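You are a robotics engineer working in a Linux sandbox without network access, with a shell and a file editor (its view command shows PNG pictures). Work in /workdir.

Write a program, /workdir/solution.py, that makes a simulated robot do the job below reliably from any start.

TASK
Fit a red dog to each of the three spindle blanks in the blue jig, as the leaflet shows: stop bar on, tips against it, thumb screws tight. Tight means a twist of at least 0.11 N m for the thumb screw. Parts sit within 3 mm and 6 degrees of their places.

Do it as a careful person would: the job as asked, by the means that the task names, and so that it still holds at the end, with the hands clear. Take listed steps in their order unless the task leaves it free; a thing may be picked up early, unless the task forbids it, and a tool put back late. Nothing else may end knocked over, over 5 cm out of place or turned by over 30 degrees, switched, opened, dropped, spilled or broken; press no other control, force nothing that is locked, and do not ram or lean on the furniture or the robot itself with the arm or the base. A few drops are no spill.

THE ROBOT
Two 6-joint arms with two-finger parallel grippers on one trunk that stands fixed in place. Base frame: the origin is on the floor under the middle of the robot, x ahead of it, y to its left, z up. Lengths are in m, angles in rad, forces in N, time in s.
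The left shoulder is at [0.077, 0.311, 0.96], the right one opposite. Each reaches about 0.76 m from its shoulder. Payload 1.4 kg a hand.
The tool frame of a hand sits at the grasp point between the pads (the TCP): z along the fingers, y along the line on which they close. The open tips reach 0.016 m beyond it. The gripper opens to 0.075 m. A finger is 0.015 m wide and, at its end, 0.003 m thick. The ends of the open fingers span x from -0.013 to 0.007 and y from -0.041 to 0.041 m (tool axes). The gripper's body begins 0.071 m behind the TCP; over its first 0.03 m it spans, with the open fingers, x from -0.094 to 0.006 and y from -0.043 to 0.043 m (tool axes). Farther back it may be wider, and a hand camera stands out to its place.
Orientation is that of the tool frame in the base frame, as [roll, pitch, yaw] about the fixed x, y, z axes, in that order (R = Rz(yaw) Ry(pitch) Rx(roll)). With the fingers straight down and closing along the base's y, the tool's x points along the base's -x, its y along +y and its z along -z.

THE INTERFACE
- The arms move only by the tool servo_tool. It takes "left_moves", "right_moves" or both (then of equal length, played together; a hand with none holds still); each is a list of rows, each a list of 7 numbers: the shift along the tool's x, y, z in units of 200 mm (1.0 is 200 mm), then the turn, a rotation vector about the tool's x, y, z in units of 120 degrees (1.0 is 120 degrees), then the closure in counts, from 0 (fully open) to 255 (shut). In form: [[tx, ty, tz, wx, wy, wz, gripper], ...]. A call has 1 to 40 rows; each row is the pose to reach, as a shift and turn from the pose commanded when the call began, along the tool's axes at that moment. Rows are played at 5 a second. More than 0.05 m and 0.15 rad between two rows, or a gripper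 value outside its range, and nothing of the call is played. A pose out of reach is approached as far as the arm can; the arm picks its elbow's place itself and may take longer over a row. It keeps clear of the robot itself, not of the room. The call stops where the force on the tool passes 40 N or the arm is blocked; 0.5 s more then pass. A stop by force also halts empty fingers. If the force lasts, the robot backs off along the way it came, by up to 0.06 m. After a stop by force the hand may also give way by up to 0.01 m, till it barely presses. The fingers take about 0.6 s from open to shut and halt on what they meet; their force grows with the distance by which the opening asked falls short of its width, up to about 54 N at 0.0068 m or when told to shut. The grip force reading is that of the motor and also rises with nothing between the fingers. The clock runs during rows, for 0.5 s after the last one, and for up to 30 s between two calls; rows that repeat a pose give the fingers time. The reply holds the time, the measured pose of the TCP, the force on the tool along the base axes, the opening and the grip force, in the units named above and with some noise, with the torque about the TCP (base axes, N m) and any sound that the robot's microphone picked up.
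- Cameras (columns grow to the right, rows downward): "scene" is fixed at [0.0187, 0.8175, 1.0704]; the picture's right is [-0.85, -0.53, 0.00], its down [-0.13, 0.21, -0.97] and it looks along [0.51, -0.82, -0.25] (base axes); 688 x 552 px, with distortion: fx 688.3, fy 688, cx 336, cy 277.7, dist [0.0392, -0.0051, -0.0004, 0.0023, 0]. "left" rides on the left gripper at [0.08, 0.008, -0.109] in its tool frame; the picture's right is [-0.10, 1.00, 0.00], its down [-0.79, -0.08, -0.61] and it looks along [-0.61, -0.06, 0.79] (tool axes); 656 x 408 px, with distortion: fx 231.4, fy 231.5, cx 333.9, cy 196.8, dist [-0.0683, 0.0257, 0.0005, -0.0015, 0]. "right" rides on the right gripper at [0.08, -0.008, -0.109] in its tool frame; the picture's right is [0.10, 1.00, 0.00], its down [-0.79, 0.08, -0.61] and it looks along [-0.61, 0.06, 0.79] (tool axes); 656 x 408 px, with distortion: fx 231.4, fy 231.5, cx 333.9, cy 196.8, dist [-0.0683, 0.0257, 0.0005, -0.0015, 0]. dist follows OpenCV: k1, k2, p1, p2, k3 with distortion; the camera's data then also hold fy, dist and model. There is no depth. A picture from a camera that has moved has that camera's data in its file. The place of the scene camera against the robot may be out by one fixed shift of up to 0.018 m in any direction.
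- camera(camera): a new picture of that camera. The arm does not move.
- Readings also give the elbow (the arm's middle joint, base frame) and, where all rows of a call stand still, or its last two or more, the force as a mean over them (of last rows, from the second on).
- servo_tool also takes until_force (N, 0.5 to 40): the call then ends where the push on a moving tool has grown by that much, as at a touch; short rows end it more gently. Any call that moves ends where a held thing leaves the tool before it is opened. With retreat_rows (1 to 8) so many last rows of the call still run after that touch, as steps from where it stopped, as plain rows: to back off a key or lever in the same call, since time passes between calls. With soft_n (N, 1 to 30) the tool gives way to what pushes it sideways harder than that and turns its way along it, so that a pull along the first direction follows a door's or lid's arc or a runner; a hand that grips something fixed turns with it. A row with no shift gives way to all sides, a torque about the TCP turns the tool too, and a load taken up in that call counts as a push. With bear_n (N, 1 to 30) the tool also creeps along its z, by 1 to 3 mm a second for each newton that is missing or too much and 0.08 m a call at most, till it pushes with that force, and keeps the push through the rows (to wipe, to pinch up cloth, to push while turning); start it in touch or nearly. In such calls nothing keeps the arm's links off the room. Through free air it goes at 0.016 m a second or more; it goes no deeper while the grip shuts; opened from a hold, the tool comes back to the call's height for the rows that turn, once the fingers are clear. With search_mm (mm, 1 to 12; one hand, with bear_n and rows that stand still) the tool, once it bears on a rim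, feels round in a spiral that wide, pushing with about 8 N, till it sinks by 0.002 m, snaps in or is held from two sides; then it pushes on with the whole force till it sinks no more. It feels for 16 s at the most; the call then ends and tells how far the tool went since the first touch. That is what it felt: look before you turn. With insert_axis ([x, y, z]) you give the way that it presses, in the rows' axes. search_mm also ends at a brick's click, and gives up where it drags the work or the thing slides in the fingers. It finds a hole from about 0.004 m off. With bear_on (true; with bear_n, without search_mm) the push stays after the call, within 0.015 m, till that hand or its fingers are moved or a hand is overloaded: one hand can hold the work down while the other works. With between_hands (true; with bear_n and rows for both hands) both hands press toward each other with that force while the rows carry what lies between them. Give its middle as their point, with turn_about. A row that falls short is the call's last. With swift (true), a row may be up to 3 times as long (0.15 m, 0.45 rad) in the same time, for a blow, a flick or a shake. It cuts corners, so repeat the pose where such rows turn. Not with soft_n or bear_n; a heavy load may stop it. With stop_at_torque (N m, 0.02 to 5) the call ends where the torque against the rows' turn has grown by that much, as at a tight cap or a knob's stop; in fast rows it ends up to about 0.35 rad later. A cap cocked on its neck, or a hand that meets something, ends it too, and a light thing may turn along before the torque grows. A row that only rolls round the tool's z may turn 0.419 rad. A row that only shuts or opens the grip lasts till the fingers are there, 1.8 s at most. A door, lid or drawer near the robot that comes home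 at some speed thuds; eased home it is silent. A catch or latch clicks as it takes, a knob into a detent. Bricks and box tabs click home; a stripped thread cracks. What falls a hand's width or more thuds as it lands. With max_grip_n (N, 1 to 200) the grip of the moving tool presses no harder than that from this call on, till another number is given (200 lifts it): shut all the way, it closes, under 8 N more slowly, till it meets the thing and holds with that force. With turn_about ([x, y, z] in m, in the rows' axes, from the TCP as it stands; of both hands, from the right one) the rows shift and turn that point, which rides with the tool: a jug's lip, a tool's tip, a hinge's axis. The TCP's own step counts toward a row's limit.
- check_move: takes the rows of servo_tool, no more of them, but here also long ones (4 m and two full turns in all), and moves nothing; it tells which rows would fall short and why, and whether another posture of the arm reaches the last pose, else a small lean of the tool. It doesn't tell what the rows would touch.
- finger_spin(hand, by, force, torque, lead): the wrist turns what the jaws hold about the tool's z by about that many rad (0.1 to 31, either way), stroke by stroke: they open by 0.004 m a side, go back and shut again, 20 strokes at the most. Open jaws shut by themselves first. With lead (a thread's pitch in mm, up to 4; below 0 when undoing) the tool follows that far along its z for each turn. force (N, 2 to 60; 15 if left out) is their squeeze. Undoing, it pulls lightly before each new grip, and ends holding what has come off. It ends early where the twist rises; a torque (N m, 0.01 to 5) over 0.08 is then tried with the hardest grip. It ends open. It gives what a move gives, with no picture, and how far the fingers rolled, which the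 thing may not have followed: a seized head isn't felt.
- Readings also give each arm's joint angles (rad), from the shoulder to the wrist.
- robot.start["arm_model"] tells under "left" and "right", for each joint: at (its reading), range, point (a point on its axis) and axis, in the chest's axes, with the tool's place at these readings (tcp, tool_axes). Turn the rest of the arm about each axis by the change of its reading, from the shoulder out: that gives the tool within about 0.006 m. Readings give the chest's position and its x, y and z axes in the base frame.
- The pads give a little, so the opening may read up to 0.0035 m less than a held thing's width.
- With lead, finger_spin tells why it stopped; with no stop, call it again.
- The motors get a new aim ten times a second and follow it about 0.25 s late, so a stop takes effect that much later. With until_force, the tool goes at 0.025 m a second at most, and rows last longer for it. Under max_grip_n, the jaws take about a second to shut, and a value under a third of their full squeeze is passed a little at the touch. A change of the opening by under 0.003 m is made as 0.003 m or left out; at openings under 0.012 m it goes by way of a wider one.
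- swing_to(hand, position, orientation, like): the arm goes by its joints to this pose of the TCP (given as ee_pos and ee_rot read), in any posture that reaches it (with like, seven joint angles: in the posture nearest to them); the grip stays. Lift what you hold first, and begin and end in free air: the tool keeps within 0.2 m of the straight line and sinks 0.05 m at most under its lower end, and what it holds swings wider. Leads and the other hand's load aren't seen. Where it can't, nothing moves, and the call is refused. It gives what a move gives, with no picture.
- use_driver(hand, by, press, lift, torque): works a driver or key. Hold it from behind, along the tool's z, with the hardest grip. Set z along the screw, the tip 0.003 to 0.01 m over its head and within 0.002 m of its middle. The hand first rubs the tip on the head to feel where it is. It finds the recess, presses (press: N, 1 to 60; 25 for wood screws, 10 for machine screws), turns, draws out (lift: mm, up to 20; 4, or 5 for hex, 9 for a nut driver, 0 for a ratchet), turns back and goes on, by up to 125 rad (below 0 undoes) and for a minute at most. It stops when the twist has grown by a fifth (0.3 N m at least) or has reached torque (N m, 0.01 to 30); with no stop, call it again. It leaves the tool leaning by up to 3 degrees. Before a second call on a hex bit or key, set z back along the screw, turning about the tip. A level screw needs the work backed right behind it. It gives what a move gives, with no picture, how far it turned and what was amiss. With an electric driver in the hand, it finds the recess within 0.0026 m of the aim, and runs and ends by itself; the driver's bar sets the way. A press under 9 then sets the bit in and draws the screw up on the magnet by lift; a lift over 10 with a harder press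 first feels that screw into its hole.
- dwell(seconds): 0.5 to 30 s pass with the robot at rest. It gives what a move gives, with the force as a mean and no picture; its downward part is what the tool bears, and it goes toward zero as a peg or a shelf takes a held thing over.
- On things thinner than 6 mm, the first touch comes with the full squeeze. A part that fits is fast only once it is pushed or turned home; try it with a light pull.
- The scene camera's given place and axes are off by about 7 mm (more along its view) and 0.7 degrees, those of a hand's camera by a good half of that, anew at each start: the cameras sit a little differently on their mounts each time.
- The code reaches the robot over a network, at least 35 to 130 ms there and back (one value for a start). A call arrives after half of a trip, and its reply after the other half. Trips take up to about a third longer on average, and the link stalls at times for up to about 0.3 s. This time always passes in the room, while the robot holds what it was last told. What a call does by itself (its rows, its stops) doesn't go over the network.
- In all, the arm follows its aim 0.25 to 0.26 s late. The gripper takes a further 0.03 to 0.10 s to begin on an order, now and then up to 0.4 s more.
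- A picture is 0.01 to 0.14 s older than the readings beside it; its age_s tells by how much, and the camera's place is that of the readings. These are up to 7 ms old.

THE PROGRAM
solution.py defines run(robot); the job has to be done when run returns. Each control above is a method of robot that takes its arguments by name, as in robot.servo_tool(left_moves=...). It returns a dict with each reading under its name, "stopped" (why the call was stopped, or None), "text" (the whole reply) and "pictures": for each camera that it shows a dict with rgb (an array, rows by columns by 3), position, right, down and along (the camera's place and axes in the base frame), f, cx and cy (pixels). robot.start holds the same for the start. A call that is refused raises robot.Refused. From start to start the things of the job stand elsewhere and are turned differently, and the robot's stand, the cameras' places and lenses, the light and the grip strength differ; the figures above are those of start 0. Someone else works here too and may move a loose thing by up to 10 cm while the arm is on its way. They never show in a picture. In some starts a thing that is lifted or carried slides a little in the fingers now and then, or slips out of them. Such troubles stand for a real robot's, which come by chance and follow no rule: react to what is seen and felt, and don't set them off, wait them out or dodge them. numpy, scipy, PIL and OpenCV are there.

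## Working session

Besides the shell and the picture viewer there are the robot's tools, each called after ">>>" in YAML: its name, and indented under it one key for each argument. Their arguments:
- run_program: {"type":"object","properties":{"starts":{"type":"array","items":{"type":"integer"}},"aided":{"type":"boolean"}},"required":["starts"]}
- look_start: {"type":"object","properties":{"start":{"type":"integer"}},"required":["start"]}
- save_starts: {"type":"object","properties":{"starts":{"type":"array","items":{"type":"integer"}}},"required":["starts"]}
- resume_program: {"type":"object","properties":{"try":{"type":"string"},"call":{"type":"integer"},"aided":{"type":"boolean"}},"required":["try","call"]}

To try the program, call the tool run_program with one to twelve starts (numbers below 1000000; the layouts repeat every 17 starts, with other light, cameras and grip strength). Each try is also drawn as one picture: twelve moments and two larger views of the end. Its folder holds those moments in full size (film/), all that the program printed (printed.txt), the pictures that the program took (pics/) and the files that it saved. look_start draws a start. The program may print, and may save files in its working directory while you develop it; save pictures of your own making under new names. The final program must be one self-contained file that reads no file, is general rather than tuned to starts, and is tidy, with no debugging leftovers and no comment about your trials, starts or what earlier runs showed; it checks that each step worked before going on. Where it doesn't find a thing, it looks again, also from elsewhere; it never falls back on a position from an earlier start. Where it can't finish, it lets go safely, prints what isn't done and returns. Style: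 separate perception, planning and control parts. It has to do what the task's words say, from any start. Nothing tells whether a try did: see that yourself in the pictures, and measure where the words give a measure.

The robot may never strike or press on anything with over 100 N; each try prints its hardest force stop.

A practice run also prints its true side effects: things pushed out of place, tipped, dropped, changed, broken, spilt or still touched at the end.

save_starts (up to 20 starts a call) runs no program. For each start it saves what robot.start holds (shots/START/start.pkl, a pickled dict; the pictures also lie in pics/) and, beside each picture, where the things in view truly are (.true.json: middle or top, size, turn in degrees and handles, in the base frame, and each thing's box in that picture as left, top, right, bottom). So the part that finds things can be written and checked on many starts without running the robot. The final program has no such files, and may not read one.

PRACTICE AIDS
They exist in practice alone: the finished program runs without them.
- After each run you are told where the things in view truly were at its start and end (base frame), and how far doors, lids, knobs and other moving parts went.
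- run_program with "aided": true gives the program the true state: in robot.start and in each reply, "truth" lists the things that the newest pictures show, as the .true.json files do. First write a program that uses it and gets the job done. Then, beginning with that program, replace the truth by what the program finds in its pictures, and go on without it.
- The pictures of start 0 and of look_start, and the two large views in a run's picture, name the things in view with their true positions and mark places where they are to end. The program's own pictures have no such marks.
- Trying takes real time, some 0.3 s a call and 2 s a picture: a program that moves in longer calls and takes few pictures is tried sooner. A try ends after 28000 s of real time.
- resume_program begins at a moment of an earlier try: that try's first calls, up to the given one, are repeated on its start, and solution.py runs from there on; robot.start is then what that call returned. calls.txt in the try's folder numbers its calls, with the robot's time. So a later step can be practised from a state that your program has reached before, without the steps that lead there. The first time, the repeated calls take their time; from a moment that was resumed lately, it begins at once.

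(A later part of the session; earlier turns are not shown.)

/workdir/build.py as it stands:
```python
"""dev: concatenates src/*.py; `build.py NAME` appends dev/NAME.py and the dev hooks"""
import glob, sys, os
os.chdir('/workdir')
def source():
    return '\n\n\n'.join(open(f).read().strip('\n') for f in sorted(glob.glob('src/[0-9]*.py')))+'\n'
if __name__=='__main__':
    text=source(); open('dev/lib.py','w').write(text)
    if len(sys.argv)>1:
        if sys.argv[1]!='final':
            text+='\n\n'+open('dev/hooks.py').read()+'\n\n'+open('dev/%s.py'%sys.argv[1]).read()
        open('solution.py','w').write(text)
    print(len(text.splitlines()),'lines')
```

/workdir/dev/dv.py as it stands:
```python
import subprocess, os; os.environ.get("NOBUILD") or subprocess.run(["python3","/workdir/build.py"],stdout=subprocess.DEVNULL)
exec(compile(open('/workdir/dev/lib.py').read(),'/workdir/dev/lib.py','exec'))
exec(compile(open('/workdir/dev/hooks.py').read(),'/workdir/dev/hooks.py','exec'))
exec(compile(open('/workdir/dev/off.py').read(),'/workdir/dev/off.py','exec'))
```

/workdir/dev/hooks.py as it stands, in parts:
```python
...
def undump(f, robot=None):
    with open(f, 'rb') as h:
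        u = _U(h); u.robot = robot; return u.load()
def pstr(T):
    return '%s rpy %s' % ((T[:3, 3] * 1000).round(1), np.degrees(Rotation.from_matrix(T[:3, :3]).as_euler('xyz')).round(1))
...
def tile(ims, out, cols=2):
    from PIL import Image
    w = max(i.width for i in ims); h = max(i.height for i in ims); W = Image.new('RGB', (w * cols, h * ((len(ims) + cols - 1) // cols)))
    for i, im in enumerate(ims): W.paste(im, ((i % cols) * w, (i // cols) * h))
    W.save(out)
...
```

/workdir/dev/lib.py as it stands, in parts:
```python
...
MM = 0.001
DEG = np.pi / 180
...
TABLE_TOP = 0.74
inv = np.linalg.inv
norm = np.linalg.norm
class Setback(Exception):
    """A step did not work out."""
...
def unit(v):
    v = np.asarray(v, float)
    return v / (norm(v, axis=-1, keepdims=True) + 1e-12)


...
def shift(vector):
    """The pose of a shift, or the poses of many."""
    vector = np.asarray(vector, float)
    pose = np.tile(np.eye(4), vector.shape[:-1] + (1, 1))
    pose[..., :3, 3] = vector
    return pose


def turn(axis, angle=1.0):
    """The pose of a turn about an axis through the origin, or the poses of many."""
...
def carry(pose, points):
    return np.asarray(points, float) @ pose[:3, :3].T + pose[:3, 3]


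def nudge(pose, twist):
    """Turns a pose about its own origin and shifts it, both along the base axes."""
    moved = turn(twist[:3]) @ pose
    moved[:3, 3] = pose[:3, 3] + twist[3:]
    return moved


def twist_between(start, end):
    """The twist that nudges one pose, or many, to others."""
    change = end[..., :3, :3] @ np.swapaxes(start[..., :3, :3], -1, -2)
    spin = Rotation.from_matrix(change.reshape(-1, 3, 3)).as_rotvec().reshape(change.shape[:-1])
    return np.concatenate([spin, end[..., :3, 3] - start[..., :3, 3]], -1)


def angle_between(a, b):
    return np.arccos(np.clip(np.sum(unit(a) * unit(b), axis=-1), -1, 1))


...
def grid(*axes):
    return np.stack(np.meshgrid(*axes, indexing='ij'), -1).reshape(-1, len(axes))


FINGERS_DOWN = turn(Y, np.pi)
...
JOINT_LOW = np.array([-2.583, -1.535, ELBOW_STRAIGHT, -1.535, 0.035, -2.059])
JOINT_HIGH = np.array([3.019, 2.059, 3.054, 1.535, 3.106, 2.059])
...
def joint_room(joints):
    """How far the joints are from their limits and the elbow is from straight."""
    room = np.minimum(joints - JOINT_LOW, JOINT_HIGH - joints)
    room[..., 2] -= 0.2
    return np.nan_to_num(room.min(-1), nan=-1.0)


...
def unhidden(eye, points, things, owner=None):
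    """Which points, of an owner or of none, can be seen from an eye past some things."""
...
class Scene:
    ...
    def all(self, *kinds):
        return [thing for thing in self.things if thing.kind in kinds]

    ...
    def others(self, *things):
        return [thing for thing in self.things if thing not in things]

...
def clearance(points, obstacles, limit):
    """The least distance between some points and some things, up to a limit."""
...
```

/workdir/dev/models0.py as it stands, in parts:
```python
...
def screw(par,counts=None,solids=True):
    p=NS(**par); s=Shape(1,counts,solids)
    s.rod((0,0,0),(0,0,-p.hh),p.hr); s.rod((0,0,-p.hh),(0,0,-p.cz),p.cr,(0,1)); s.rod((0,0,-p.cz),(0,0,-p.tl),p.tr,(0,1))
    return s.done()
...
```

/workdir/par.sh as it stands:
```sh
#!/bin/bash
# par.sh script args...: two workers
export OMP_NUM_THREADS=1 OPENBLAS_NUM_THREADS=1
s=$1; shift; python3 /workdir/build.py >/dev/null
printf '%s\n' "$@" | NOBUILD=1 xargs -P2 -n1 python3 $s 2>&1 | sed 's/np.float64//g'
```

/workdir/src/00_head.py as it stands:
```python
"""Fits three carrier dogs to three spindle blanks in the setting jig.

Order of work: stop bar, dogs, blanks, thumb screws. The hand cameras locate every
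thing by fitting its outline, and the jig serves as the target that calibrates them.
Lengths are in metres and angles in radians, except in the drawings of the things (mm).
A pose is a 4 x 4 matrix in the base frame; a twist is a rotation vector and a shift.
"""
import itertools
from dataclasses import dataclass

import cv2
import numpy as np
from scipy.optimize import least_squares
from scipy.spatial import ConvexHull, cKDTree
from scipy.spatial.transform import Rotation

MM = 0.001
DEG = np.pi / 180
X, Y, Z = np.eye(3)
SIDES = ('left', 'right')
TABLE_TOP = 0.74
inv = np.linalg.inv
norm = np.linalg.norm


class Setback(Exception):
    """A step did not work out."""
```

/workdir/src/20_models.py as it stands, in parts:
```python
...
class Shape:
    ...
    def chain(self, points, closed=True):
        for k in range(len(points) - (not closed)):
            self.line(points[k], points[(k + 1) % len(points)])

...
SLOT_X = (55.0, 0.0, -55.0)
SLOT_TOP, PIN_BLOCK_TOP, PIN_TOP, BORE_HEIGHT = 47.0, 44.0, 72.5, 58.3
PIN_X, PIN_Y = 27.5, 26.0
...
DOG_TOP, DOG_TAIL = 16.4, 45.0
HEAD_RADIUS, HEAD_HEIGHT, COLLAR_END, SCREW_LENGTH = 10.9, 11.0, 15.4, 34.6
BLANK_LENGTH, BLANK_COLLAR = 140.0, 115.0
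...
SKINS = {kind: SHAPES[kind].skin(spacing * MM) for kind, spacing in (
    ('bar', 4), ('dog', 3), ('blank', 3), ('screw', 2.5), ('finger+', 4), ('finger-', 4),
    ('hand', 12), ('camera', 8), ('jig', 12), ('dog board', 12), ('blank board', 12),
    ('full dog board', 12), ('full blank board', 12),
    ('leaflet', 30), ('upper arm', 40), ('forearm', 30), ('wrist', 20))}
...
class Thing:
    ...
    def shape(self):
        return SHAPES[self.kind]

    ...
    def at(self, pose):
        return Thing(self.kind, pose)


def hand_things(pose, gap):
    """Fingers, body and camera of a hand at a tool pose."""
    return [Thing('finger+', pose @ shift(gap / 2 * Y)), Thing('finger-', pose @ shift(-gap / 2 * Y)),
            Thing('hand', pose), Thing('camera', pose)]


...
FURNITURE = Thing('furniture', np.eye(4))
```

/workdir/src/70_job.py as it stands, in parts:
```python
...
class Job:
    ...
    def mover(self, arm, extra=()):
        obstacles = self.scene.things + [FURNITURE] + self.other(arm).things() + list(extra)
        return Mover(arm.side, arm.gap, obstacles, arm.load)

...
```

```bash
cd /workdir && cat > src/50_paths.py <<'EOF'
# ======================================================================================
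# Planning: clearance, routes and viewpoints
# ======================================================================================

WIDE_OPEN = 0.075
JOINT_MARGIN = 0.1


def resample(chain, waypoints, stride, swing):
    """Joint angles along waypoints, in even steps of at most a stride and a swing of the tool."""
    waypoints = np.array(waypoints)
    fine = np.concatenate([np.linspace(a, b, int(np.abs(b - a).max() / 0.1) + 1, endpoint=False)
                           for a, b in zip(waypoints, waypoints[1:])] + [waypoints[-1:]])
    poses = chain.tool(fine)
    twists = twist_between(poses[:-1], poses[1:])
    effort = np.r_[0, np.cumsum(np.maximum(norm(twists[:, 3:], axis=1) / stride,
                                           norm(twists[:, :3], axis=1) / swing) + 1e-9)]
    marks = np.linspace(0, effort[-1], int(np.ceil(effort[-1])) + 1)
    return np.array([np.interp(marks, effort, column) for column in fine.T]).T


def straight(start, end):
    """Poses along a straight line from one pose to another."""
    twist = twist_between(start, end)
    count = int(max(norm(twist[3:]) / 0.004, norm(twist[:3]) / 0.04)) + 2
    return np.array([nudge(start, twist * share) for share in np.linspace(0, 1, count)])


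def rest_joints(chain):
    return chain.joints(shift([0.26, 0.44 * chain.sign, 1.0]) @ FINGERS_DOWN)


class Mover:
    """An arm as the planner sees it: with its opening and its load, among obstacles."""

    def __init__(self, chain, gap, obstacles, load=None):
        self.chain, self.obstacles = chain, obstacles
        self.things = hand_things(np.eye(4), gap) + ([load] if load else [])
        self.points = skin_of(self.things)

    def room(self, joints, limit):
        _, elbow, wrist, _, tool = self.chain.links(joints)
        links = skin_of([Thing('forearm', elbow), Thing('wrist', wrist)])
        return distances(np.r_[carry(tool, self.points), links], self.obstacles, limit).min()

    def is_clear(self, waypoints, margin):
        """Whether a path keeps a margin, or else the room that its nearer end has."""
        path = resample(self.chain, waypoints, 0.012, 0.08)
        places = self.chain.tool(path)[:, :3, 3]
        ends = [(places[k], self.room(path[k], margin)) for k in (0, -1)]
        for joints, place in zip(path[1:-1], places[1:-1]):
            needed = min(room - MM + 0.3 * norm(place - end) for end, room in ends)
            if self.room(joints, margin) < min(needed, margin - MM):
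                return False
        return True

    def route(self, start, end):
        """Joint waypoints of a clear path, raised or drawn in as far as it takes."""
        def raised(joints, angle):
            return np.clip(joints + [0, -angle, 0, angle, 0, 0], JOINT_LOW + 0.05, JOINT_HIGH - 0.05)

        def drawn_in(joints):
            return np.r_[joints[0], rest_joints(self.chain)[1:]]

        lifts = sorted(itertools.product((0, 0.06, 0.12, 0.2, 0.3, 0.45), repeat=2), key=sum)
        options = [[start, raised(start, first), raised(end, last), end] for first, last in lifts]
        for lift in (0.1, 0.25, 0.45):
            for middle in ([drawn_in(start)], [drawn_in(end)], [drawn_in(start), drawn_in(end)]):
                options.append([start, raised(start, lift), *middle, raised(end, lift), end])
        for margin in (0.022, 0.012):
            for waypoints in options:
                if self.is_clear(waypoints, margin):
                    return waypoints
        raise Setback('no clear path')


def viewpoints(mover, mount, here, probes, reach, eyes=(), margin=0.03):
    """Joint angles, best first, from which a hand camera sees some points well.

    reach is the range of distances; the view is to differ from those of some other eyes.
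    """
    random, count = np.random.default_rng(len(eyes)), 40000
    target = probes.mean(0)
    tilt, bearing = random.uniform(0, 65 * DEG, count), random.uniform(-np.pi, np.pi, count)
    tools = (turn(Z, bearing) @ turn(Y, tilt) @ turn(Z, random.uniform(-np.pi, np.pi, count))
             @ FINGERS_DOWN)
    aside, above = random.uniform(-0.7, 0.7, count), random.uniform(0.05, 0.6, count)
    sight = np.einsum('nij,nj->ni', (tools @ mount)[:, :3, :3],
                      unit(np.c_[aside, -above, np.ones(count)]))
    distance = random.uniform(*reach, count)
    tools[:, :3, 3] = target - sight * distance[:, None] - (tools @ mount)[:, :3, 3]
    cameras, joints = tools @ mount, mover.chain.joints(tools)
    cost = 12 * distance + 0.3 * np.abs(joints - here).max(1) + 0.3 * tilt
    cost += np.abs(aside) * 0.7 + np.abs(above - 0.4) + 0.7 * sight[:, 2]
    for eye in eyes:
        cost += 3 * np.exp(-(angle_between(-sight, eye - target) / (45 * DEG)) ** 2)
    usable = np.nonzero((joint_room(joints) > JOINT_MARGIN) & (sight[:, 2] < -0.35)
                        & (tools[:, 2, 3] > TABLE_TOP + margin + 0.02))[0]
    rated = []
    for k in usable[np.argsort(cost[usable])][:2000]:
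        tool, eye = tools[k], cameras[k, :3, 3]
        if mover.room(joints[k], margin) >= margin:
            own = [thing.at(tool @ thing.pose) for thing in mover.things if thing.kind != 'camera']
            local = carry(inv(cameras[k]), probes)
            seen = (np.abs(local[:, :2]) < local[:, 2:] * [1.25, 0.78]).all(1)
            seen &= unhidden(eye, probes, own + mover.obstacles)
            rated.append((cost[k] + 5 * (1 - seen.mean()), k))
            if len(rated) == 200 or (len(rated) > 5 and min(rated)[0] < cost[k]):
                break
    return [joints[k] for _, k in sorted(rated)[:6]]
EOF
cat >> src/20_models.py <<'EOF'


def skin_of(things):
    return np.concatenate([carry(thing.pose, SKINS[thing.kind][0]) for thing in things])


def distances(points, things, limit):
    """The distance of each point from the nearest of some things, up to a limit."""
    low, high = points.min(0) - limit, points.max(0) + limit
    least = np.full(len(points), limit)
    for thing in things:
        middle = thing.middle
        if norm(middle - np.clip(middle, low, high)) < thing.shape.size:
            least = np.minimum(least, thing.shape.distances(carry(inv(thing.pose), points), limit))
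    return least
EOF
cat > src/55_grips.py <<'EOF'
# ======================================================================================
# Planning: grips and places
# ======================================================================================

@dataclass
class Grips:
    """Ways to hold a part: tool poses in the part's frame, with their widths and costs."""
    poses: np.ndarray
    widths: np.ndarray
    costs: np.ndarray


def grips_around(*spots):
    """Grips from all sides at (point, closing axis, width, depths, cost) spots, given in mm.

    A depth tells how far beyond the TCP the point lies; the deeper in the jaws, the better.
    """
    poses, widths, costs = [], [], []
    for point, axis, width, depths, cost in spots:
        frame = shift(np.array(point) * MM) @ (np.eye(4) if axis is Y else
                                               turn(np.cross(Y, axis), 90 * DEG))
        for depth, flip in itertools.product(depths, (0, np.pi)):
            around = frame @ turn(Y, np.arange(0, 360, 6) * DEG) @ turn(Z, flip)
            poses += list(around @ shift(np.array([2 - 0.35 * depth, 0, -depth]) * MM))
            widths += [width * MM] * len(around)
            costs += [cost + 0.08 * (depth - min(depths))] * len(around)
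    return Grips(np.array(poses), np.array(widths), np.array(costs))


SCREW_TIP = HEAD_HEIGHT / 2 - SCREW_LENGTH
GRIPS = {
    'bar': grips_around(*[((0, y, 0), axis, width, (6, 9), abs(y) / 30)
                          for y in (0, 15, -15, 35, -35) for axis, width in ((X, 16), (Z, 22))]),
    'dog': grips_around(((0, 0, 2), X, 11.8, (3, 5, 7, 10), 0), ((0, 0, 0), Y, 24.2, (6, 9, 12), 2),
                        ((0, 0, 13), Y, 14.1, (9, 12), 1.5)),
    'blank': grips_around(*[((0, 0, z), Y, 8, (5, 8, 11), abs(z - 10) / 50)
                            for z in (-40, -25, -5, 10, 17, 20, 23, 26, 35)],
                          ((0, 0, 59), Y, 11.6, (5, 8, 11), 1.5)),
    'screw': grips_around(((0, 0, 0), Y, 21.8, (5, 7, 9), 0), ((0, 0, -18), Y, 5, (8, 11), 2),
                          ((0, 0, -11.8), Z, SCREW_LENGTH, (8, 11), 3))}
ROLLS = turn(Z, np.arange(0, 360, 6) * DEG)
SYMMETRIES = {'bar': turn(np.array([0 * X, X, Y, Z]), np.pi), 'dog': ROLLS[::30],
              'blank': ROLLS, 'screw': ROLLS}

# A part that the jaws meet askew comes square with them as they shut: turns that it may take.
SKEWS = {'bar': grid([0], np.arange(-27, 28, 9), np.arange(-30, 31, 10)) * DEG,
         'dog': grid([0], [-12, 0, 12], [-20, -10, 0, 10, 20]) * DEG,
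         'blank': np.zeros((1, 3)), 'screw': np.zeros((1, 3))}

HAND_POINTS = skin_of(hand_things(np.eye(4), 0))
HAND_SPREAD = skin_of(hand_things(np.eye(4), 1)) - HAND_POINTS
HAND_ALLOWANCE = 0.04 * np.maximum(norm(HAND_POINTS, axis=1) - 0.02, 0)
HAND_CORNERS = ConvexHull(HAND_POINTS + 0.02 * HAND_SPREAD).vertices
LEAST_ROOM, AMPLE_ROOM = 1.0 * MM, 4 * MM
SIDE_ROOM = 4.5 * MM
HOVER = 0.03


def hand_rooms(tools, gaps, obstacles):
    """The clearance of a hand at each of some tool poses, with an opening for each."""
    local = HAND_POINTS + gaps[:, None, None] * HAND_SPREAD
    points = local @ np.swapaxes(tools[:, :3, :3], 1, 2) + tools[:, None, :3, 3]
    rooms = distances(points.reshape(-1, 3), obstacles, 0.015).reshape(len(tools), -1)
    return (rooms - HAND_ALLOWANCE).min(1)


def way_out(tools):
    """The direction nearest to straight up in which open jaws can leave a part."""
    closing = tools[..., :3, 1]
    return unit(Z - closing * closing[..., 2:])


def posture_costs(chain, tools):
    """What speaks against tool poses: infinite where the arm cannot take them over the table."""
    lowest = (tools[..., 2, :3] @ (HAND_POINTS + 0.02 * HAND_SPREAD)[HAND_CORNERS].T).min(-1)
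    usable = (tools[..., 2, 2] < -0.35) & (lowest + tools[..., 2, 3] > TABLE_TOP)
    room = np.full(usable.shape, -1.0)
    room[usable] = joint_room(chain.joints(tools[usable]))
    costs = 4 * np.maximum(0.35 - room, 0) + 0.6 * (1 + tools[..., 2, 2])
    return np.where(room > JOINT_MARGIN / 2, costs, np.inf)


def roomiest(paths, gaps, costs, obstacles):
    """Of some paths of an open hand, with their costs, the best one and its cost with clearance."""
    best, least = None, np.inf
    order = np.argsort(costs)[:min(np.isfinite(costs).sum(), 24)]
    for batch in np.array_split(order, [2, 8]):
        batch = batch[costs[batch] < least]
        rooms = np.full(len(batch), AMPLE_ROOM)
        for stage in range(paths.shape[1]):
            fit = rooms > LEAST_ROOM
            if fit.any():
                rooms[fit] = np.minimum(rooms[fit], hand_rooms(
                    paths[batch[fit], stage], gaps[batch[fit]], obstacles))
        for k, room in zip(batch, rooms):
            total = costs[k] + 2 * (AMPLE_ROOM - room) ** 2 / (AMPLE_ROOM - LEAST_ROOM) ** 2
            if room > LEAST_ROOM and total < least:
                best, least = k, total
    return best, least


def with_ways_out(tools):
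    """Each tool pose, and poses on the way out from it."""
    steps = np.array([0, 0.3, 0.6, 1])[:, None] * HOVER * way_out(tools)[:, None]
    return shift(steps) @ tools[:, None]


class Pickups:
    """The ways in which an arm can take up a part, for each of its grips."""

    def __init__(self, chain, part, obstacles):
        self.part, self.obstacles, self.grips = part, obstacles, GRIPS[part.kind]
        skews = SKEWS[part.kind]
        rolls = ROLLS if part.kind in ('blank', 'screw') else ROLLS[:1]
        self.poses = (part.pose @ rolls[:, None] @ turn(skews)).reshape(-1, 4, 4)
        self.costs = posture_costs(chain, self.poses @ self.grips.poses[:, None])
        self.costs += np.tile(8 * np.sum(skews ** 2, axis=1) + 2 * norm(skews, axis=1), len(rolls))
        closing = np.einsum('pj,gj->gp', self.poses[:, 2, :3], self.grips.poses[:, :3, 1])
        self.costs += np.where(np.abs(closing) < 0.72, 1.5 * closing ** 2, np.inf)

    def best(self, number):
        """Tool pose, opening and cost of the best way to take a grip."""
        tools = self.poses @ self.grips.poses[number]
        local = carry(self.part.pose, SKINS[self.part.kind][0]) - tools[:, None, :3, 3]
        x, y, z = np.moveaxis(local @ tools[:, :3, :3], -1, 0)
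        between = (z < 0.02) & (x < 0.011) & (x > 0.9 * z - 0.025)
        widths = 2 * np.max(np.abs(y) * between, axis=1)
        costs = np.where(np.any((z < -0.055) & (x < 0.015), axis=1), np.inf, self.costs[number])
        if SKEWS[self.part.kind].shape[0] == 1:
            costs = np.where(widths < self.grips.widths[number] + MM, costs, np.inf)
        gaps = np.r_[widths + 2 * SIDE_ROOM, widths + SIDE_ROOM]
        costs = np.where(gaps < WIDE_OPEN, np.r_[costs, costs + 1], np.inf)
        tools = np.r_[tools, tools]
        k, cost = roomiest(with_ways_out(tools), gaps, costs, self.obstacles)
        return (None, None, cost) if k is None else (tools[k], gaps[k], cost)


@dataclass
class Place:
    """Where a part is to go: its poses on the way in, from hovering to home."""
    kind: str
    way: np.ndarray
    grip_costs: object = None

    @property
    def pose(self):
        return self.way[-1]

    def nearest(self, pose):
        """The symmetry of the part that brings its home pose nearest to a pose."""
        turns = SYMMETRIES[self.kind]
        if turns is ROLLS:
            local = inv(self.pose) @ pose
            return turn(Z, np.arctan2(local[1, 0] - local[0, 1], local[0, 0] + local[1, 1]))
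        return turns[np.argmin(norm(twist_between(self.pose @ turns, pose)[:, :3], axis=1))]


class Deliveries:
    """The ways in which an arm can bring a part to a place, for each of some grips."""

    def __init__(self, chain, place, grips, obstacles):
        self.grips, self.obstacles = grips, obstacles
        self.ways = place.way @ SYMMETRIES[place.kind][:, None]
        tools = self.ways[:, [0, -1]] @ grips.poses[:, None, None]
        self.costs = posture_costs(chain, tools).max(-1)
        if place.grip_costs:
            self.costs += place.grip_costs(chain, tools[:, :, -1], self.ways[:, -1], self.costs)

    def best(self, number):
        """The part's poses on the best way in with a grip, and the cost."""
        tools = self.ways @ self.grips.poses[number]
        paths = np.concatenate([with_ways_out(tools[:, -1]), tools[:, :-1]], 1)
        gaps = np.full(len(tools), self.grips.widths[number] + SIDE_ROOM)
        k, cost = roomiest(paths, gaps, self.costs[number], self.obstacles)
        return None if k is None else self.ways[k], cost


@dataclass
class Transfer:
    """How to take a part: tool pose, opening, the expected hold, and where it is to go."""
    tool: np.ndarray
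    opening: float
    grip: np.ndarray
    width: float
    place: Place
    cost: float


def plan_transfer(chain, pickups, place, obstacles, limit=np.inf, patience=150):
    """The best grip that both takes a part up and brings it to a place, if there is one."""
    grips, best = pickups.grips, None
    deliveries = Deliveries(chain, place, grips, obstacles)
    reach_costs = pickups.costs.min(1)
    bounds = grips.costs + reach_costs + deliveries.costs.min(1)
    for number in np.argsort(bounds)[:patience]:
        if bounds[number] >= limit:
            break
        cost = grips.costs[number] + deliveries.best(number)[1]
        if cost + reach_costs[number] < limit:
            tool, opening, taking = pickups.best(number)
            if cost + taking < limit:
                best = Transfer(tool, opening, grips.poses[number], grips.widths[number], place,
                                cost + taking)
                limit = best.cost - 0.05
    return best


def lowering(pose, *heights):
    return shift(np.array(heights + (0,))[:, None] * MM * Z) @ pose


def bar_place(jig):
    home = jig.pose @ shift(np.array([0, PIN_Y, PIN_BLOCK_TOP + 11]) * MM) @ turn(Z, 90 * DEG)
    return Place('bar', lowering(home, 45, 20))


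def dog_place(jig, slot):
    home = jig.pose @ shift(np.array([slot, 0, BORE_HEIGHT]) * MM) @ turn(Z, 90 * DEG)
    return Place('dog', lowering(home, 50, 20))


BLANK_STROKE = 27.0


def blank_place(jig, slot):
    middle = np.array([slot, PIN_Y - 8 - BLANK_LENGTH / 2, BORE_HEIGHT]) * MM
    home = jig.pose @ shift(middle) @ turn(X, 90 * DEG)
    laid = home @ shift(BLANK_STROKE * MM * Z)

    def between_plates(chain, tools, parts, costs):
        along = np.einsum('gsj,sj->gs', tools[..., :3, 3] - parts[:, :3, 3], parts[:, :3, 2])
        return np.where((along > -0.02) & (along < 0.04), 0, 2)

    return Place('blank', np.r_[lowering(laid, 25), [home]], between_plates)


def screw_place(dog):
    """The screw with its tip just inside the dog's thread, and room to turn it on from there."""
    home = dog.pose @ shift((DOG_TOP - SCREW_TIP - 3) * MM * Z)

    def free_to_turn(chain, tools, parts, costs):
        onward = np.array([np.roll(costs, step, axis=1) for step in range(1, 25)])
        steps = np.cumprod(np.isfinite(onward), axis=0).sum(0)
        on_head = norm(tools[..., :3, 3] - parts[:, :3, 3], axis=-1) < 0.0115
        return np.where(on_head & (steps >= 5), 3 * (1 - steps / 24), np.inf)

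    return Place('screw', lowering(home, 20), free_to_turn)
EOF
cat > dev/t3.py <<'EOF'
exec(open('/workdir/dev/dv.py').read())
print(len(HAND_POINTS),{k:len(g.poses) for k,g in GRIPS.items()}) if sys.argv[1]=='0' else 0
def desc(t,part):
    if t is None: return 'NONE'
    g=t.grip; return 'c%.1f tilt%.0f w%.0f/%.0f at%s a%s'%(t.cost,np.degrees(angle_between(t.tool[:3,2],-Z)),t.width*1e3,t.opening*1e3,(g[:3,3]*1e3).round().astype(int),g[:3,2].round(1))
def one(n):
    sc,S,C=undump('/tmp/pt%s.pkl'%n); jig=sc.one('jig'); out=[]
    def plan(part,place,sides):
        t0=time.process_time(); obs=sc.others(part)+[FURNITURE]
        r=[plan_transfer(C[s].chain,Pickups(C[s].chain,part,obs),place,obs) for s in sides]
        return ' | '.join(desc(t,part) for t in r)+' %.0fs'%(time.process_time()-t0)
    bar=sc.one('bar'); p=bar_place(jig); out.append('bar '+plan(bar,p,['left'])); bar.pose=p.pose
    dogs=sorted(sc.all('dog'),key=lambda d:d.middle[1])
    for d,x in zip(dogs,SLOT_X):
        p=dog_place(jig,x); r=plan(d,p,['left']); d.pose=p.pose
        if x>0: out.append('dog '+r)
    for d,x in zip(sc.all('blank'),SLOT_X):
        p=blank_place(jig,x); r=plan(d,p,['right']); d.pose=p.pose
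        if x>0: out.append('blank '+r)
    for s in sc.all('screw'): out.append('screw(%s) '%s.pose[:3,2].round(1)+plan(s,screw_place(dogs[0]),['left']))
    print(n,'\n  '.join(out),flush=True)
for n in sys.argv[1:]: one(n)
EOF
mv src/60_control.py /tmp/60_old.py; mv src/70_job.py /tmp/70_old.py; time ./par.sh dev/t3.py 0 2 1 4 5 7 8 10 12 14 15 16
```

```text
3034 {'bar': 2400, 'dog': 1080, 'blank': 3600, 'screw': 840}
0 bar c2.8 tilt12 w16/25 at[0 1 9] a[ 0.  -0.2 -1. ] 2s
  dog c0.7 tilt31 w12/21 at[ 0 -4 11] a[-0.   0.5 -0.9] 0s
  blank c3.0 tilt17 w8/17 at[-5  0 -3] a[ 1.   0.  -0.3] 7s
  screw([-0.3  1.  -0.1]) c3.2 tilt35 w22/31 at[7 0 5] a[-0.9  0.  -0.5] 1s
  screw([1.  0.3 0. ]) NONE 0s
  screw([-0.7 -0.7 -0. ]) NONE 0s
2 bar c3.5 tilt42 w16/39 at[ 0 21  7] a[ 0.  -0.7 -0.7] 1s
  dog c2.2 tilt60 w12/21 at[ 0 -8  8] a[-0.   0.9 -0.5] 0s
  blank c0.8 tilt18 w8/17 at[-5  0 -3] a[ 1.   0.  -0.3] 10s
  screw([ 0. -0. -1.]) NONE 0s
  screw([ 0.1 -0.9  0.3]) NONE 1s
  screw([ 0.6 -0.8  0. ]) c3.8 tilt24 w22/31 at[8 0 5] a[-0.9  0.  -0.4] 0s
4 bar c2.8 tilt36 w16/25 at[0 4 8] a[ 0.  -0.6 -0.8] 1s
  dog c1.7 tilt48 w12/21 at[ 0 -6 10] a[-0.   0.7 -0.7] 0s
  blank NONE 7s
  screw([-0.9  0.4 -0.1]) NONE 0s
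  screw([-0.6  0.8  0. ]) NONE 0s
  screw([ 1.  -0.1 -0. ]) NONE 0s
1 bar c8.2 tilt42 w16/47 at[0 5 7] a[ 0.  -0.7 -0.7] 3s
  dog c1.2 tilt49 w12/21 at[ 0 -6 10] a[-0.   0.7 -0.7] 0s
  blank c1.2 tilt24 w8/17 at[-4  0 -3] a[ 0.9  0.  -0.4] 8s
  screw([-0.6  0.8  0. ]) NONE 0s
  screw([-0.3 -0.9  0.4]) NONE 2s
  screw([-1.   0.1  0. ]) NONE 0s
5 bar c2.6 tilt24 w16/25 at[ 0 18  9] a[ 0.  -0.4 -0.9] 1s
  dog c0.7 tilt31 w12/21 at[ 0  4 11] a[ 0.  -0.5 -0.9] 0s
  blank NONE 3s
  screw([ 0.7  0.7 -0. ]) NONE 0s
  screw([-1.   0.1 -0.1]) NONE 0s
  screw([-0.5 -0.9 -0.1]) NONE 0s
7 bar NONE 0s
  dog c0.8 tilt35 w12/21 at[ 0 -5 11] a[-0.   0.6 -0.8] 0s
  blank c2.0 tilt17 w8/17 at[ 5  0 -3] a[-1.   0.  -0.3] 8s
  screw([-0.9  0.4  0. ]) NONE 0s
  screw([-0.1 -0.9  0.4]) NONE 3s
  screw([ 0.  0. -1.]) NONE 0s
8 bar c3.1 tilt41 w16/25 at[ 0 21  7] a[ 0.  -0.7 -0.7] 0s
  dog c1.2 tilt47 w12/21 at[ 0  6 10] a[ 0.  -0.7 -0.7] 0s
  blank c1.2 tilt22 w8/17 at[-4  0 -3] a[ 0.9  0.  -0.4] 9s
  screw([-0.5 -0.9  0. ]) c2.5 tilt29 w22/31 at[-7  0  5] a[ 0.9  0.  -0.5] 1s
  screw([-1.   0.1  0.2]) NONE 0s
  screw([0.  1.  0.1]) c2.0 tilt26 w22/31 at[7 0 5] a[-0.9  0.  -0.5] 1s
12 bar c3.2 tilt48 w16/35 at[0 7 6] a[ 0.  -0.8 -0.6] 1s
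  dog c1.0 tilt41 w12/21 at[ 0 -6 10] a[-0.   0.7 -0.7] 0s
  blank NONE 6s
  screw([-0.2  1.   0. ]) c1.6 tilt28 w22/31 at[7 0 5] a[-0.9  0.  -0.5] 1s
  screw([-0.9 -0.4  0. ]) NONE 0s
  screw([0.2 1.  0. ]) c1.6 tilt30 w22/31 at[7 0 5] a[-0.9  0.  -0.5] 1s
10 bar c4.7 tilt48 w16/46 at[ 0 42  6] a[ 0.  -0.8 -0.6] 1s
  dog c0.8 tilt36 w12/21 at[ 0  5 11] a[ 0.  -0.6 -0.8] 0s
  blank NONE 8s
  screw([ 0.2 -1.  -0.1]) NONE 1s
  screw([-0.9  0.1  0.4]) NONE 0s
  screw([-0.8 -0.5  0.4]) NONE 0s
15 bar c1.8 tilt23 w16/25 at[0 4 8] a[ 0.  -0.5 -0.9] 0s
  dog c1.2 tilt48 w12/21 at[ 0  6 10] a[ 0.  -0.7 -0.7] 0s
  blank NONE 5s
  screw([0.7 0.1 0.7]) c1.4 tilt16 w22/31 at[6 0 4] a[-0.9  0.  -0.5] 1s
  screw([-0.8  0.6  0. ]) NONE 0s
  screw([-0.4  0.9  0. ]) NONE 0s
14 bar c3.8 tilt42 w16/33 at[0 5 7] a[ 0.  -0.7 -0.7] 1s
  dog c1.2 tilt48 w12/21 at[ 0  6 10] a[ 0.  -0.7 -0.7] 0s
  blank c1.2 tilt25 w8/17 at[-4  0 -3] a[ 0.9  0.  -0.4] 9s
  screw([ 0.5 -0.9  0. ]) c2.3 tilt23 w22/31 at[-8  0  5] a[ 0.9  0.  -0.4] 0s
  screw([ 0.3 -0.6  0.7]) c3.4 tilt32 w22/31 at[-8  0  5] a[ 0.9  0.  -0.4] 2s
  screw([-0.  0. -1.]) NONE 0s
16 bar NONE 0s
  dog c0.8 tilt36 w12/21 at[ 0 -5 11] a[-0.   0.6 -0.8] 0s
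  blank c1.4 tilt23 w8/17 at[-4  0 -3] a[ 0.9  0.  -0.4] 8s
  screw([-0.9  0.4  0. ]) NONE 0s
  screw([ 0.3 -1.  -0.1]) NONE 1s
  screw([-0.5 -0.9  0. ]) NONE 1s
real	3m56.795s
user	7m13.050s
sys	0m5.254s
```

```bash
cd /workdir && python3 - <<'EOF'
s=open('/workdir/src/55_grips.py').read()
s=s.replace('''def grips_around(*spots):
    """Grips from all sides at (point, closing axis, width, depths, cost) spots, given in mm.

    A depth tells how far beyond the TCP the point lies; the deeper in the jaws, the better.
    """''','''def grips_around(*spots, flips=(0, np.pi)):
    """Grips from all sides at (point, closing axis, width, depths, cost) spots, given in mm.

    A depth tells how far beyond the TCP the point lies; the deeper in the jaws, the better.
    """''').replace("itertools.product(depths, (0, np.pi))","itertools.product(depths, flips)")
i=s.index("    'blank': grips_around"); j=s.index("ROLLS = ")
s=s[:i]+'''    'blank': grips_around(*[((0, 0, z), Y, 8, (5, 8, 11), abs(z) / 50)
                            for z in (-40, -25, -13, -10, -7, -4, -1, 15, 32)],
                          ((0, 0, 59), Y, 11.6, (7, 11), 1.5), flips=[0]),
    'screw': grips_around(((0, 0, 0), Y, 21.8, (5, 7, 9), 0), ((0, 0, -18), Y, 5, (8, 11), 2),
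                          ((0, 0, -11.8), Z, SCREW_LENGTH, (8, 11), 3), flips=[0])}
'''+s[j:]
s=s.replace("np.arange(-30, 31, 10)","np.arange(-40, 41, 10)")
i=s.index("HAND_POINTS = "); j=s.index("HAND_ALLOWANCE")
s=s[:i]+'''
def hand_samples():
    """Points on the shut hand, sparser away from the tips, and their travel per metre of opening."""
    points = skin_of(hand_things(np.eye(4), 0))
    spread = skin_of(hand_things(np.eye(4), 1)) - points
    spacing = np.select([points[:, 2] > -0.012, points[:, 2] > -0.04], [0.003, 0.007], 0.014)
    cells = np.c_[(points / spacing[:, None]).round(), spread[:, 1], spacing]
    corners = ConvexHull(points + 0.02 * spread).vertices
    kept = np.union1d(np.unique(cells, axis=0, return_index=True)[1], corners)
    return points[kept], spread[kept]


HAND_POINTS, HAND_SPREAD = hand_samples()
'''+s[j:]
i=s.index("class Pickups"); j=s.index("def lowering")
s=s[:i]+'''class Pickups:
    """The ways in which an arm can take up a part, for each of its grips."""

    def __init__(self, chain, part, obstacles):
        self.part, self.obstacles, self.grips = part, obstacles, GRIPS[part.kind]
        skews = SKEWS[part.kind]
        rolls = ROLLS if SYMMETRIES[part.kind] is ROLLS else ROLLS[:1]
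        self.poses = (part.pose @ rolls[:, None] @ turn(skews)).reshape(-1, 4, 4)
        self.costs = posture_costs(chain, self.poses @ self.grips.poses[:, None])
        self.costs += np.tile(8 * np.sum(skews ** 2, axis=1) + 2 * norm(skews, axis=1), len(rolls))
        closing = np.einsum('pj,gj->gp', self.poses[:, 2, :3], self.grips.poses[:, :3, 1])
        self.costs += np.where(np.abs(closing) < 0.72, 1.5 * closing ** 2, np.inf)
        self.best = functools.cache(self.find_best)

    def find_best(self, number):
        """Tool pose, opening and cost of the best way to take a grip."""
        tools = self.poses @ self.grips.poses[number]
        local = carry(self.part.pose, SKINS[self.part.kind][0]) - tools[:, None, :3, 3]
        x, y, z = np.moveaxis(local @ tools[:, :3, :3], -1, 0)
        between = (z < 0.02) & (x < 0.011) & (x > 0.9 * z - 0.025)
        widths = 2 * np.max(np.abs(y) * between, axis=1)
        fouled = np.any((z < -0.055) & (x < 0.015), axis=1)
        if len(SKEWS[self.part.kind]) == 1:
            fouled |= widths > self.grips.widths[number] + MM
        gaps = np.r_[widths + 2 * SIDE_ROOM, widths + SIDE_ROOM]
        costs = np.tile(np.where(fouled, np.inf, self.costs[number]), 2)
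        costs += np.where(gaps < WIDE_OPEN, np.repeat([0, 1], len(tools)), np.inf)
        tools = np.r_[tools, tools]
        k, cost = roomiest(with_ways_out(tools), gaps, costs, self.obstacles)
        return (None, None, cost) if k is None else (tools[k], gaps[k], cost)


@dataclass
class Place:
    """Where a part is to go: its poses on the way in, from hovering to home."""
    kind: str
    way: np.ndarray
    grip_costs: object = None

    @property
    def pose(self):
        return self.way[-1]

    def nearest(self, pose):
        """The symmetry of the part that brings its home pose nearest to a pose."""
        turns = SYMMETRIES[self.kind]
        if turns is ROLLS:
            local = inv(self.pose) @ pose
            return turn(Z, np.arctan2(local[1, 0] - local[0, 1], local[0, 0] + local[1, 1]))
        return turns[np.argmin(norm(twist_between(self.pose @ turns, pose)[:, :3], axis=1))]


class Deliveries:
    """The ways in which an arm can bring a part to a place, for each of some grips."""

    def __init__(self, chain, place, grips, obstacles):
        self.place, self.grips, self.obstacles = place, grips, obstacles
        self.ways = place.way @ SYMMETRIES[place.kind][:, None]
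        tools = self.ways[:, [0, -1]] @ grips.poses[:, None, None]
        self.costs = posture_costs(chain, tools).max(-1)
        if place.grip_costs:
            self.costs += place.grip_costs(tools[:, :, -1], self.ways[:, -1], self.costs)
        self.best = functools.cache(self.find_best)

    def find_best(self, number):
        """The part's poses on the best way in with a grip, and the cost."""
        tools = self.ways @ self.grips.poses[number]
        paths = np.concatenate([with_ways_out(tools[:, -1]), tools[:, :-1]], 1)
        gaps = np.full(len(tools), self.grips.widths[number] + SIDE_ROOM)
        k, cost = roomiest(paths, gaps, self.costs[number], self.obstacles)
        return None if k is None else self.ways[k], cost


@dataclass
class Transfer:
    """How to take a part: tool pose, opening, the expected hold, and where it is to go."""
    tool: np.ndarray
    opening: float
    grip: np.ndarray
    width: float
    place: Place
    cost: float


def best_transfer(pickups, deliveries, limit=np.inf):
    """The best grip that both takes a part up and brings it to a place, if there is one."""
    grips, best = pickups.grips, None
    reach_costs = pickups.costs.min(1)
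    bounds = grips.costs + reach_costs + deliveries.costs.min(1)
    for number in np.argsort(bounds)[:300]:
        if bounds[number] >= limit:
            break
        cost = grips.costs[number] + deliveries.best(number)[1]
        if cost + reach_costs[number] < limit:
            tool, opening, taking = pickups.best(number)
            if cost + taking < limit:
                best = Transfer(tool, opening, grips.poses[number], grips.widths[number],
                                deliveries.place, cost + taking)
                limit = best.cost - 0.1
    return best


# How a part may be set down to be taken anew: as it is let go, as it comes to rest, and the cost.
RESTS = {'bar': [(0 * X, 0 * X, 0), (90 * DEG * X, 90 * DEG * X, 4)],
         'dog': [(90 * DEG * Y, 90 * DEG * Y, 0)], 'blank': [(89 * DEG * Y, 89 * DEG * Y, 0)],
         'screw': [(70 * DEG * Y, 70 * DEG * Y, 0), (90 * DEG * Y, 90 * DEG * Y, 1),
                   (112 * DEG * Y, 90 * DEG * Y, 3)]}
REGRIP_COST = 3.0


def free_spots(chain, part, obstacles):
    """Two spots on the table, within easy reach, with room for a part and a hand."""
    spots = grid(np.arange(0.26, 0.6, 0.02), np.arange(-0.54, 0.55, 0.02), [TABLE_TOP + 0.008])
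    room = distances(spots, [thing for thing in obstacles if thing is not FURNITURE], 0.15)
    costs = (20 * np.abs(norm((spots - chain.base[:3, 3])[:, :2], axis=1) - 0.36)
             + 40 * np.maximum(part.shape.size + 0.06 - room, 0) + 2 * norm(spots - part.middle, axis=1))
    costs[room < part.shape.size + 0.015] = np.inf
    first = spots[costs.argmin()]
    costs[norm(spots - first, axis=1) < 0.1] = np.inf
    return first, spots[costs.argmin()]


def on_table(kind, spot, attitude):
    lowest = carry(attitude, SKINS[kind][0])[:, 2].min()
    return shift([*spot[:2], TABLE_TOP - lowest]) @ attitude


def plan_transfer(chains, part, place, obstacles):
    """The arm and the transfer that bring a part to a place, or to a spot where it can be taken anew."""
    grips, best, limit = GRIPS[part.kind], None, np.inf
    pickups = [Pickups(chain, part, obstacles) for chain in chains]
    deliveries = [Deliveries(chain, place, grips, obstacles) for chain in chains]
    for k in range(len(chains)):
        transfer = best_transfer(pickups[k], deliveries[k], limit)
        if transfer:
            best, limit = (k, transfer), transfer.cost
    if limit < REGRIP_COST + 3:
        return best
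    onward = []
    for k, chain in enumerate(chains):
        if np.isfinite(deliveries[k].costs.min()):
            for spot, yaw, (let_go, at_rest, cost) in itertools.product(
                    free_spots(chain, part, obstacles), np.arange(0, 360, 45) * DEG, RESTS[part.kind]):
                rested = part.at(on_table(part.kind, spot, turn(Z, yaw) @ turn(at_rest)))
                second = best_transfer(Pickups(chain, rested, obstacles), deliveries[k], limit - cost)
                if second:
                    onward.append((second.cost + cost + REGRIP_COST,
                                   on_table(part.kind, spot, turn(Z, yaw) @ turn(let_go))))
    for cost, pose in sorted(onward, key=lambda entry: entry[0]):
        for k, chain in enumerate(chains):
            if cost + 1 < limit and np.isfinite(pickups[k].costs.min()):
                aside = Deliveries(chain, Place(part.kind, lowering(pose, 30)), grips, obstacles)
                first = best_transfer(pickups[k], aside, limit - cost)
                if first:
                    best, limit = (k, first), first.cost + cost - 0.3
    return best


'''+s[j:]
s=s.replace("def between_plates(chain, tools, parts, costs)","def between_plates(tools, parts, costs)").replace("def free_to_turn(chain, tools, parts, costs)","def free_to_turn(tools, parts, costs)")
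open('/workdir/src/55_grips.py','w').write(s)
s=open('/workdir/src/00_head.py').read()
s=s.replace("import itertools","import functools\nimport itertools")
open('/workdir/src/00_head.py','w').write(s)
s=open('/workdir/dev/t3.py').read()
s=s.replace('''        r=[plan_transfer(C[s].chain,Pickups(C[s].chain,part,obs),place,obs) for s in sides]
        return ' | '.join(desc(t,part) for t in r)+' %.0fs'%(time.process_time()-t0)''','''        r=plan_transfer([C[s].chain for s in SIDES],part,place,obs)
        if r is None: return 'NONE'
        return 'LR'[r[0]]+' '+desc(r[1],part)+('' if r[1].place is place else ' via %s %s'%(r[1].place.pose[:2,3].round(2),r[1].place.pose[:3,2].round(1)))+' %.0fs'%(time.process_time()-t0)''')
open('/workdir/dev/t3.py','w').write(s)
EOF
time ./par.sh dev/t3.py 0 2 4 7 10 16
```

```text
1039 {'bar': 2400, 'dog': 1080, 'blank': 1740, 'screw': 420}
0 bar L c2.8 tilt12 w16/25 at[0 1 9] a[ 0.  -0.2 -1. ] 1s
  dog L c0.7 tilt31 w12/21 at[ 0 -4 11] a[-0.   0.5 -0.9] 0s
  blank R c0.8 tilt29 w8/17 at[ 7  0 -4] a[-0.9  0.  -0.5] 4s
  screw([-0.3  1.  -0.1]) L c3.2 tilt35 w22/31 at[-7  0  5] a[ 0.9  0.  -0.5] 0s
  screw([1.  0.3 0. ]) L c0.4 tilt6 w22/31 at[-9  0  2] a[ 1.   0.  -0.1] via [0.36 0.5 ] [0.9 0.  0.3] 3s
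  screw([-0.7 -0.7 -0. ]) L c0.4 tilt8 w22/31 at[9 0 0] a[-1.   0.  -0.1] via [0.32 0.54] [-0.7  0.7  0.3] 3s
2 bar L c3.1 tilt42 w16/39 at[ 0 21  7] a[ 0.  -0.7 -0.7] 0s
  dog R c1.2 tilt48 w12/21 at[ 0 -5  7] a[-0.   0.7 -0.7] 0s
  blank R c0.4 tilt12 w8/17 at[ 8  0 -3] a[-1.   0.  -0.2] 2s
  screw([ 0. -0. -1.]) NONE
  screw([ 0.1 -0.9  0.3]) NONE
  screw([ 0.6 -0.8  0. ]) L c3.7 tilt24 w22/31 at[-8  0  5] a[ 0.9  0.  -0.4] 0s
4 bar L c2.7 tilt36 w16/25 at[0 4 8] a[ 0.  -0.6 -0.8] 0s
  dog R c0.9 tilt42 w12/21 at[ 0 -6 10] a[-0.   0.7 -0.7] 0s
  blank R c0.6 tilt15 w8/17 at[ 8  0 -3] a[-1.   0.  -0.2] 2s
  screw([-0.9  0.4 -0.1]) NONE
  screw([-0.6  0.8  0. ]) R c2.4 tilt23 w22/31 at[-8  0  5] a[ 0.9  0.  -0.4] 0s
  screw([ 1.  -0.1 -0. ]) L c0.7 tilt13 w22/31 at[-9  0  3] a[ 1.   0.  -0.2] via [0.26 0.  ] [0.7 0.7 0.3] 3s
7 bar NONE
  dog L c0.8 tilt35 w12/21 at[ 0 -5 11] a[-0.   0.6 -0.8] 0s
  blank R c0.8 tilt17 w8/17 at[11  0 -2] a[-1.   0.  -0.3] 6s
  screw([-0.9  0.4  0. ]) R c4.7 tilt29 w22/26 at[-7  0  5] a[ 0.9  0.  -0.5] 0s
  screw([-0.1 -0.9  0.4]) NONE
  screw([ 0.  0. -1.]) NONE
16 bar L c2.4 tilt14 w22/31 at[-9 18  0] a[ 0.9 -0.4  0. ] via [0.26 0.54] [0. 1. 0.] 10s
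  dog L c0.8 tilt36 w12/21 at[ 0 -5 11] a[-0.   0.6 -0.8] 0s
  blank R c0.6 tilt23 w8/17 at[ 8  0 -4] a[-0.9  0.  -0.4] 3s
  screw([-0.9  0.4  0. ]) R c1.6 tilt28 w22/31 at[-7  0  5] a[ 0.9  0.  -0.5] 0s
  screw([ 0.3 -1.  -0.1]) NONE
  screw([-0.5 -0.9  0. ]) L c0.6 tilt4 w22/31 at[-9  0  2] a[ 1.   0.  -0.1] via [0.38 0.46] [0.9 0.  0.3] 3s
10 bar L c3.8 tilt35 w16/44 at[ 0 40  7] a[ 0.  -0.7 -0.7] 1s
  dog L c0.8 tilt36 w12/21 at[ 0  5 11] a[ 0.  -0.6 -0.8] 0s
  blank R c1.9 tilt0 w8/17 at[11  0 -3] a[-1.  0. -0.] 9s
  screw([ 0.2 -1.  -0.1]) L c0.6 tilt4 w22/31 at[-9  0  1] a[1. 0. 0.] via [0.34 0.08] [0.9 0.  0.3] 3s
  screw([-0.9  0.1  0.4]) R c5.9 tilt20 w22/26 at[-7  0  5] a[ 0.9  0.  -0.5] 0s
  screw([-0.8 -0.5  0.4]) NONE
real	2m33.746s
user	4m52.723s
sys	0m1.378s
```

```bash
cd /workdir && python3 - <<'EOF'
s=open('/workdir/src/55_grips.py').read()
s=s.replace("""grips_around(((0, 0, 0), Y, 21.8, (5, 7, 9), 0), ((0, 0, -18), Y, 5, (8, 11), 2),
                          ((0, 0, -11.8), Z, SCREW_LENGTH, (8, 11), 3), flips=[0])}""","""grips_around(((0, 0, 0), Y, 21.8, (5, 7, 9, 11, 13), 0),
                          *[((0, 0, z), Y, 5, (9, 12), 2) for z in (-18, -23)],
                          ((0, 0, -11.8), Z, SCREW_LENGTH, (9, 12), 3), flips=[0])}""")
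s=s.replace("between = (z < 0.02) & (x < 0.011) & (x > 0.9 * z - 0.025)","between = (z < 0.018) & (x < 0.009) & (x > 0.9 * z - 0.022)")
open('/workdir/src/55_grips.py','w').write(s)
EOF
cat > dev/t4.py <<'EOF'
exec(open('/workdir/dev/dv.py').read())
def one(n):
    sc,S,C=undump('/tmp/pt%s.pkl'%n); jig=sc.one('jig')
    def show(part):
        obs=sc.others(part)+[FURNITURE]; p=Pickups(C['left'].chain,part,obs); g=GRIPS[part.kind]
        r=[(p.best(k)[2]+g.costs[k],k) for k in np.argsort(p.costs.min(1)+g.costs)[:400] if np.isfinite(p.costs[k].min())]
        ok=sorted(x for x in r if np.isfinite(x[0]))
        print(n,part.kind,pstr(part.pose),part.pose[:3,2].round(1),'reach',len(r),'ok',len(ok),{w:sorted({int(round(np.degrees(np.arctan2(-g.poses[k][2,0],-g.poses[k][2,2])))) for c,k in ok if round(g.widths[k]*1e3)==w}) for w in {round(g.widths[k]*1e3) for c,k in ok}}, round(ok[0][0],1) if ok else '')
    if n=='7': show(sc.one('bar'))
    sc.one('bar').pose=bar_place(jig).pose
    for d,x in zip(sc.all('dog'),SLOT_X): d.pose=dog_place(jig,x).pose
    for s in sc.all('screw'):
        if abs(s.pose[2,2])>.2 or n=='4': show(s)
for n in sys.argv[1:]: one(n)
EOF
time ./par.sh dev/t4.py 2 4 7 10 16
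```

```text
2 screw [491.7 -16.5 746. ] rpy [-179.6    1.9 -180. ] [ 0. -0. -1.] reach 91 ok 48 {5: [-180, -174, -168, -162, -156, -150, -144, -138, -132, -126, 138, 144, 150, 156, 162, 168, 174], 22: [-180, -174, 168, 174]} 1.5
2 screw [538.2  78.  762.6] rpy [ -5.9  71.3 -90.2] [ 0.1 -0.9  0.3] reach 189 ok 3 {5: [-90, -84, -78]} 4.1
7 bar [699.3 282.3 751.7] rpy [-0.  -0.6  0.2] [-0. -0.  1.] reach 88 ok 0 {} 
7 screw [473.4 290.  762.7] rpy [  6.4  68.6 -90.2] [-0.1 -0.9  0.4] reach 303 ok 0 {} 
7 screw [380.8 312.6 746. ] rpy [178.2   0.1 180. ] [ 0.  0. -1.] reach 98 ok 58 {5: [-180, -174, -168, -162, -156, -150, -144, -138, -132, -126, -120, 132, 138, 144, 150, 156, 162, 168, 174], 22: [-180, -174, -168, -162, -156, -150, -144, 162, 168, 174]} 1.1
4 screw [433.2 157.3 751.8] rpy [177.3  81.6 -28.9] [-0.9  0.4 -0.1] reach 219 ok 20 {22: [-102, -96, -90, -84, -78, -72, -66, -60, -54, -48]} 0.9
4 screw [420.2  49.9 751.1] rpy [ 41.7  87.7 168.5] [-0.6  0.8  0. ] reach 207 ok 109 {35: [-180, -174, -168, -162, -156, -150, -144, -138, -132, -126, -120, -114, -108, -102, -96, -90, -84, -78, -72, -66, -60, -54, -48, -42, -36, -30, -24, -18, -12, -6, 0, 6, 12, 18, 24, 30, 36, 42, 48, 54, 60, 66, 72, 78, 84, 90, 96, 102, 108, 114, 120, 126, 132, 138, 144, 150, 156, 162, 168, 174], 5: [-90, -84, -78, -72, -66, -60, -54, -48], 22: [-96, -90, -84, -78, -72, -66, -60, -54, -48, -42, -36]} 0.5
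4 screw [389.9 106.1 751.7] rpy [-173.3   88.9 -177. ] [ 1.  -0.1 -0. ] reach 242 ok 176 {35: [-180, -174, -168, -162, -156, -150, -144, -138, -132, -126, -120, -114, -108, -102, -96, -90, -84, -78, -72, -66, -60, -54, -48, -42, -36, -30, -24, -18, -12, -6, 0, 6, 12, 18, 24, 30, 36, 42, 48, 54, 60, 66, 72, 78, 84, 90, 96, 102, 108, 114, 120, 126, 132, 138, 144, 150, 156, 162, 168, 174], 5: [108, 114, 120, 126, 132, 138, 144], 22: [72, 78, 84, 90, 96, 102, 108, 114, 120, 126, 132, 138, 144]} 0.3
10 screw [455.3 191.  762.3] rpy [ -5.5  69.3 165.1] [-0.9  0.1  0.4] reach 237 ok 11 {22: [-42, -36, -30, -24, -18]} 0.8
10 screw [526.5 341.7 762.7] rpy [ -22.8   66.5 -172.6] [-0.8 -0.5  0.4] reach 254 ok 7 {22: [-42, -36, -30, -24, -18]} 2.2
real	0m12.106s
user	0m19.933s
sys	0m0.263s
```

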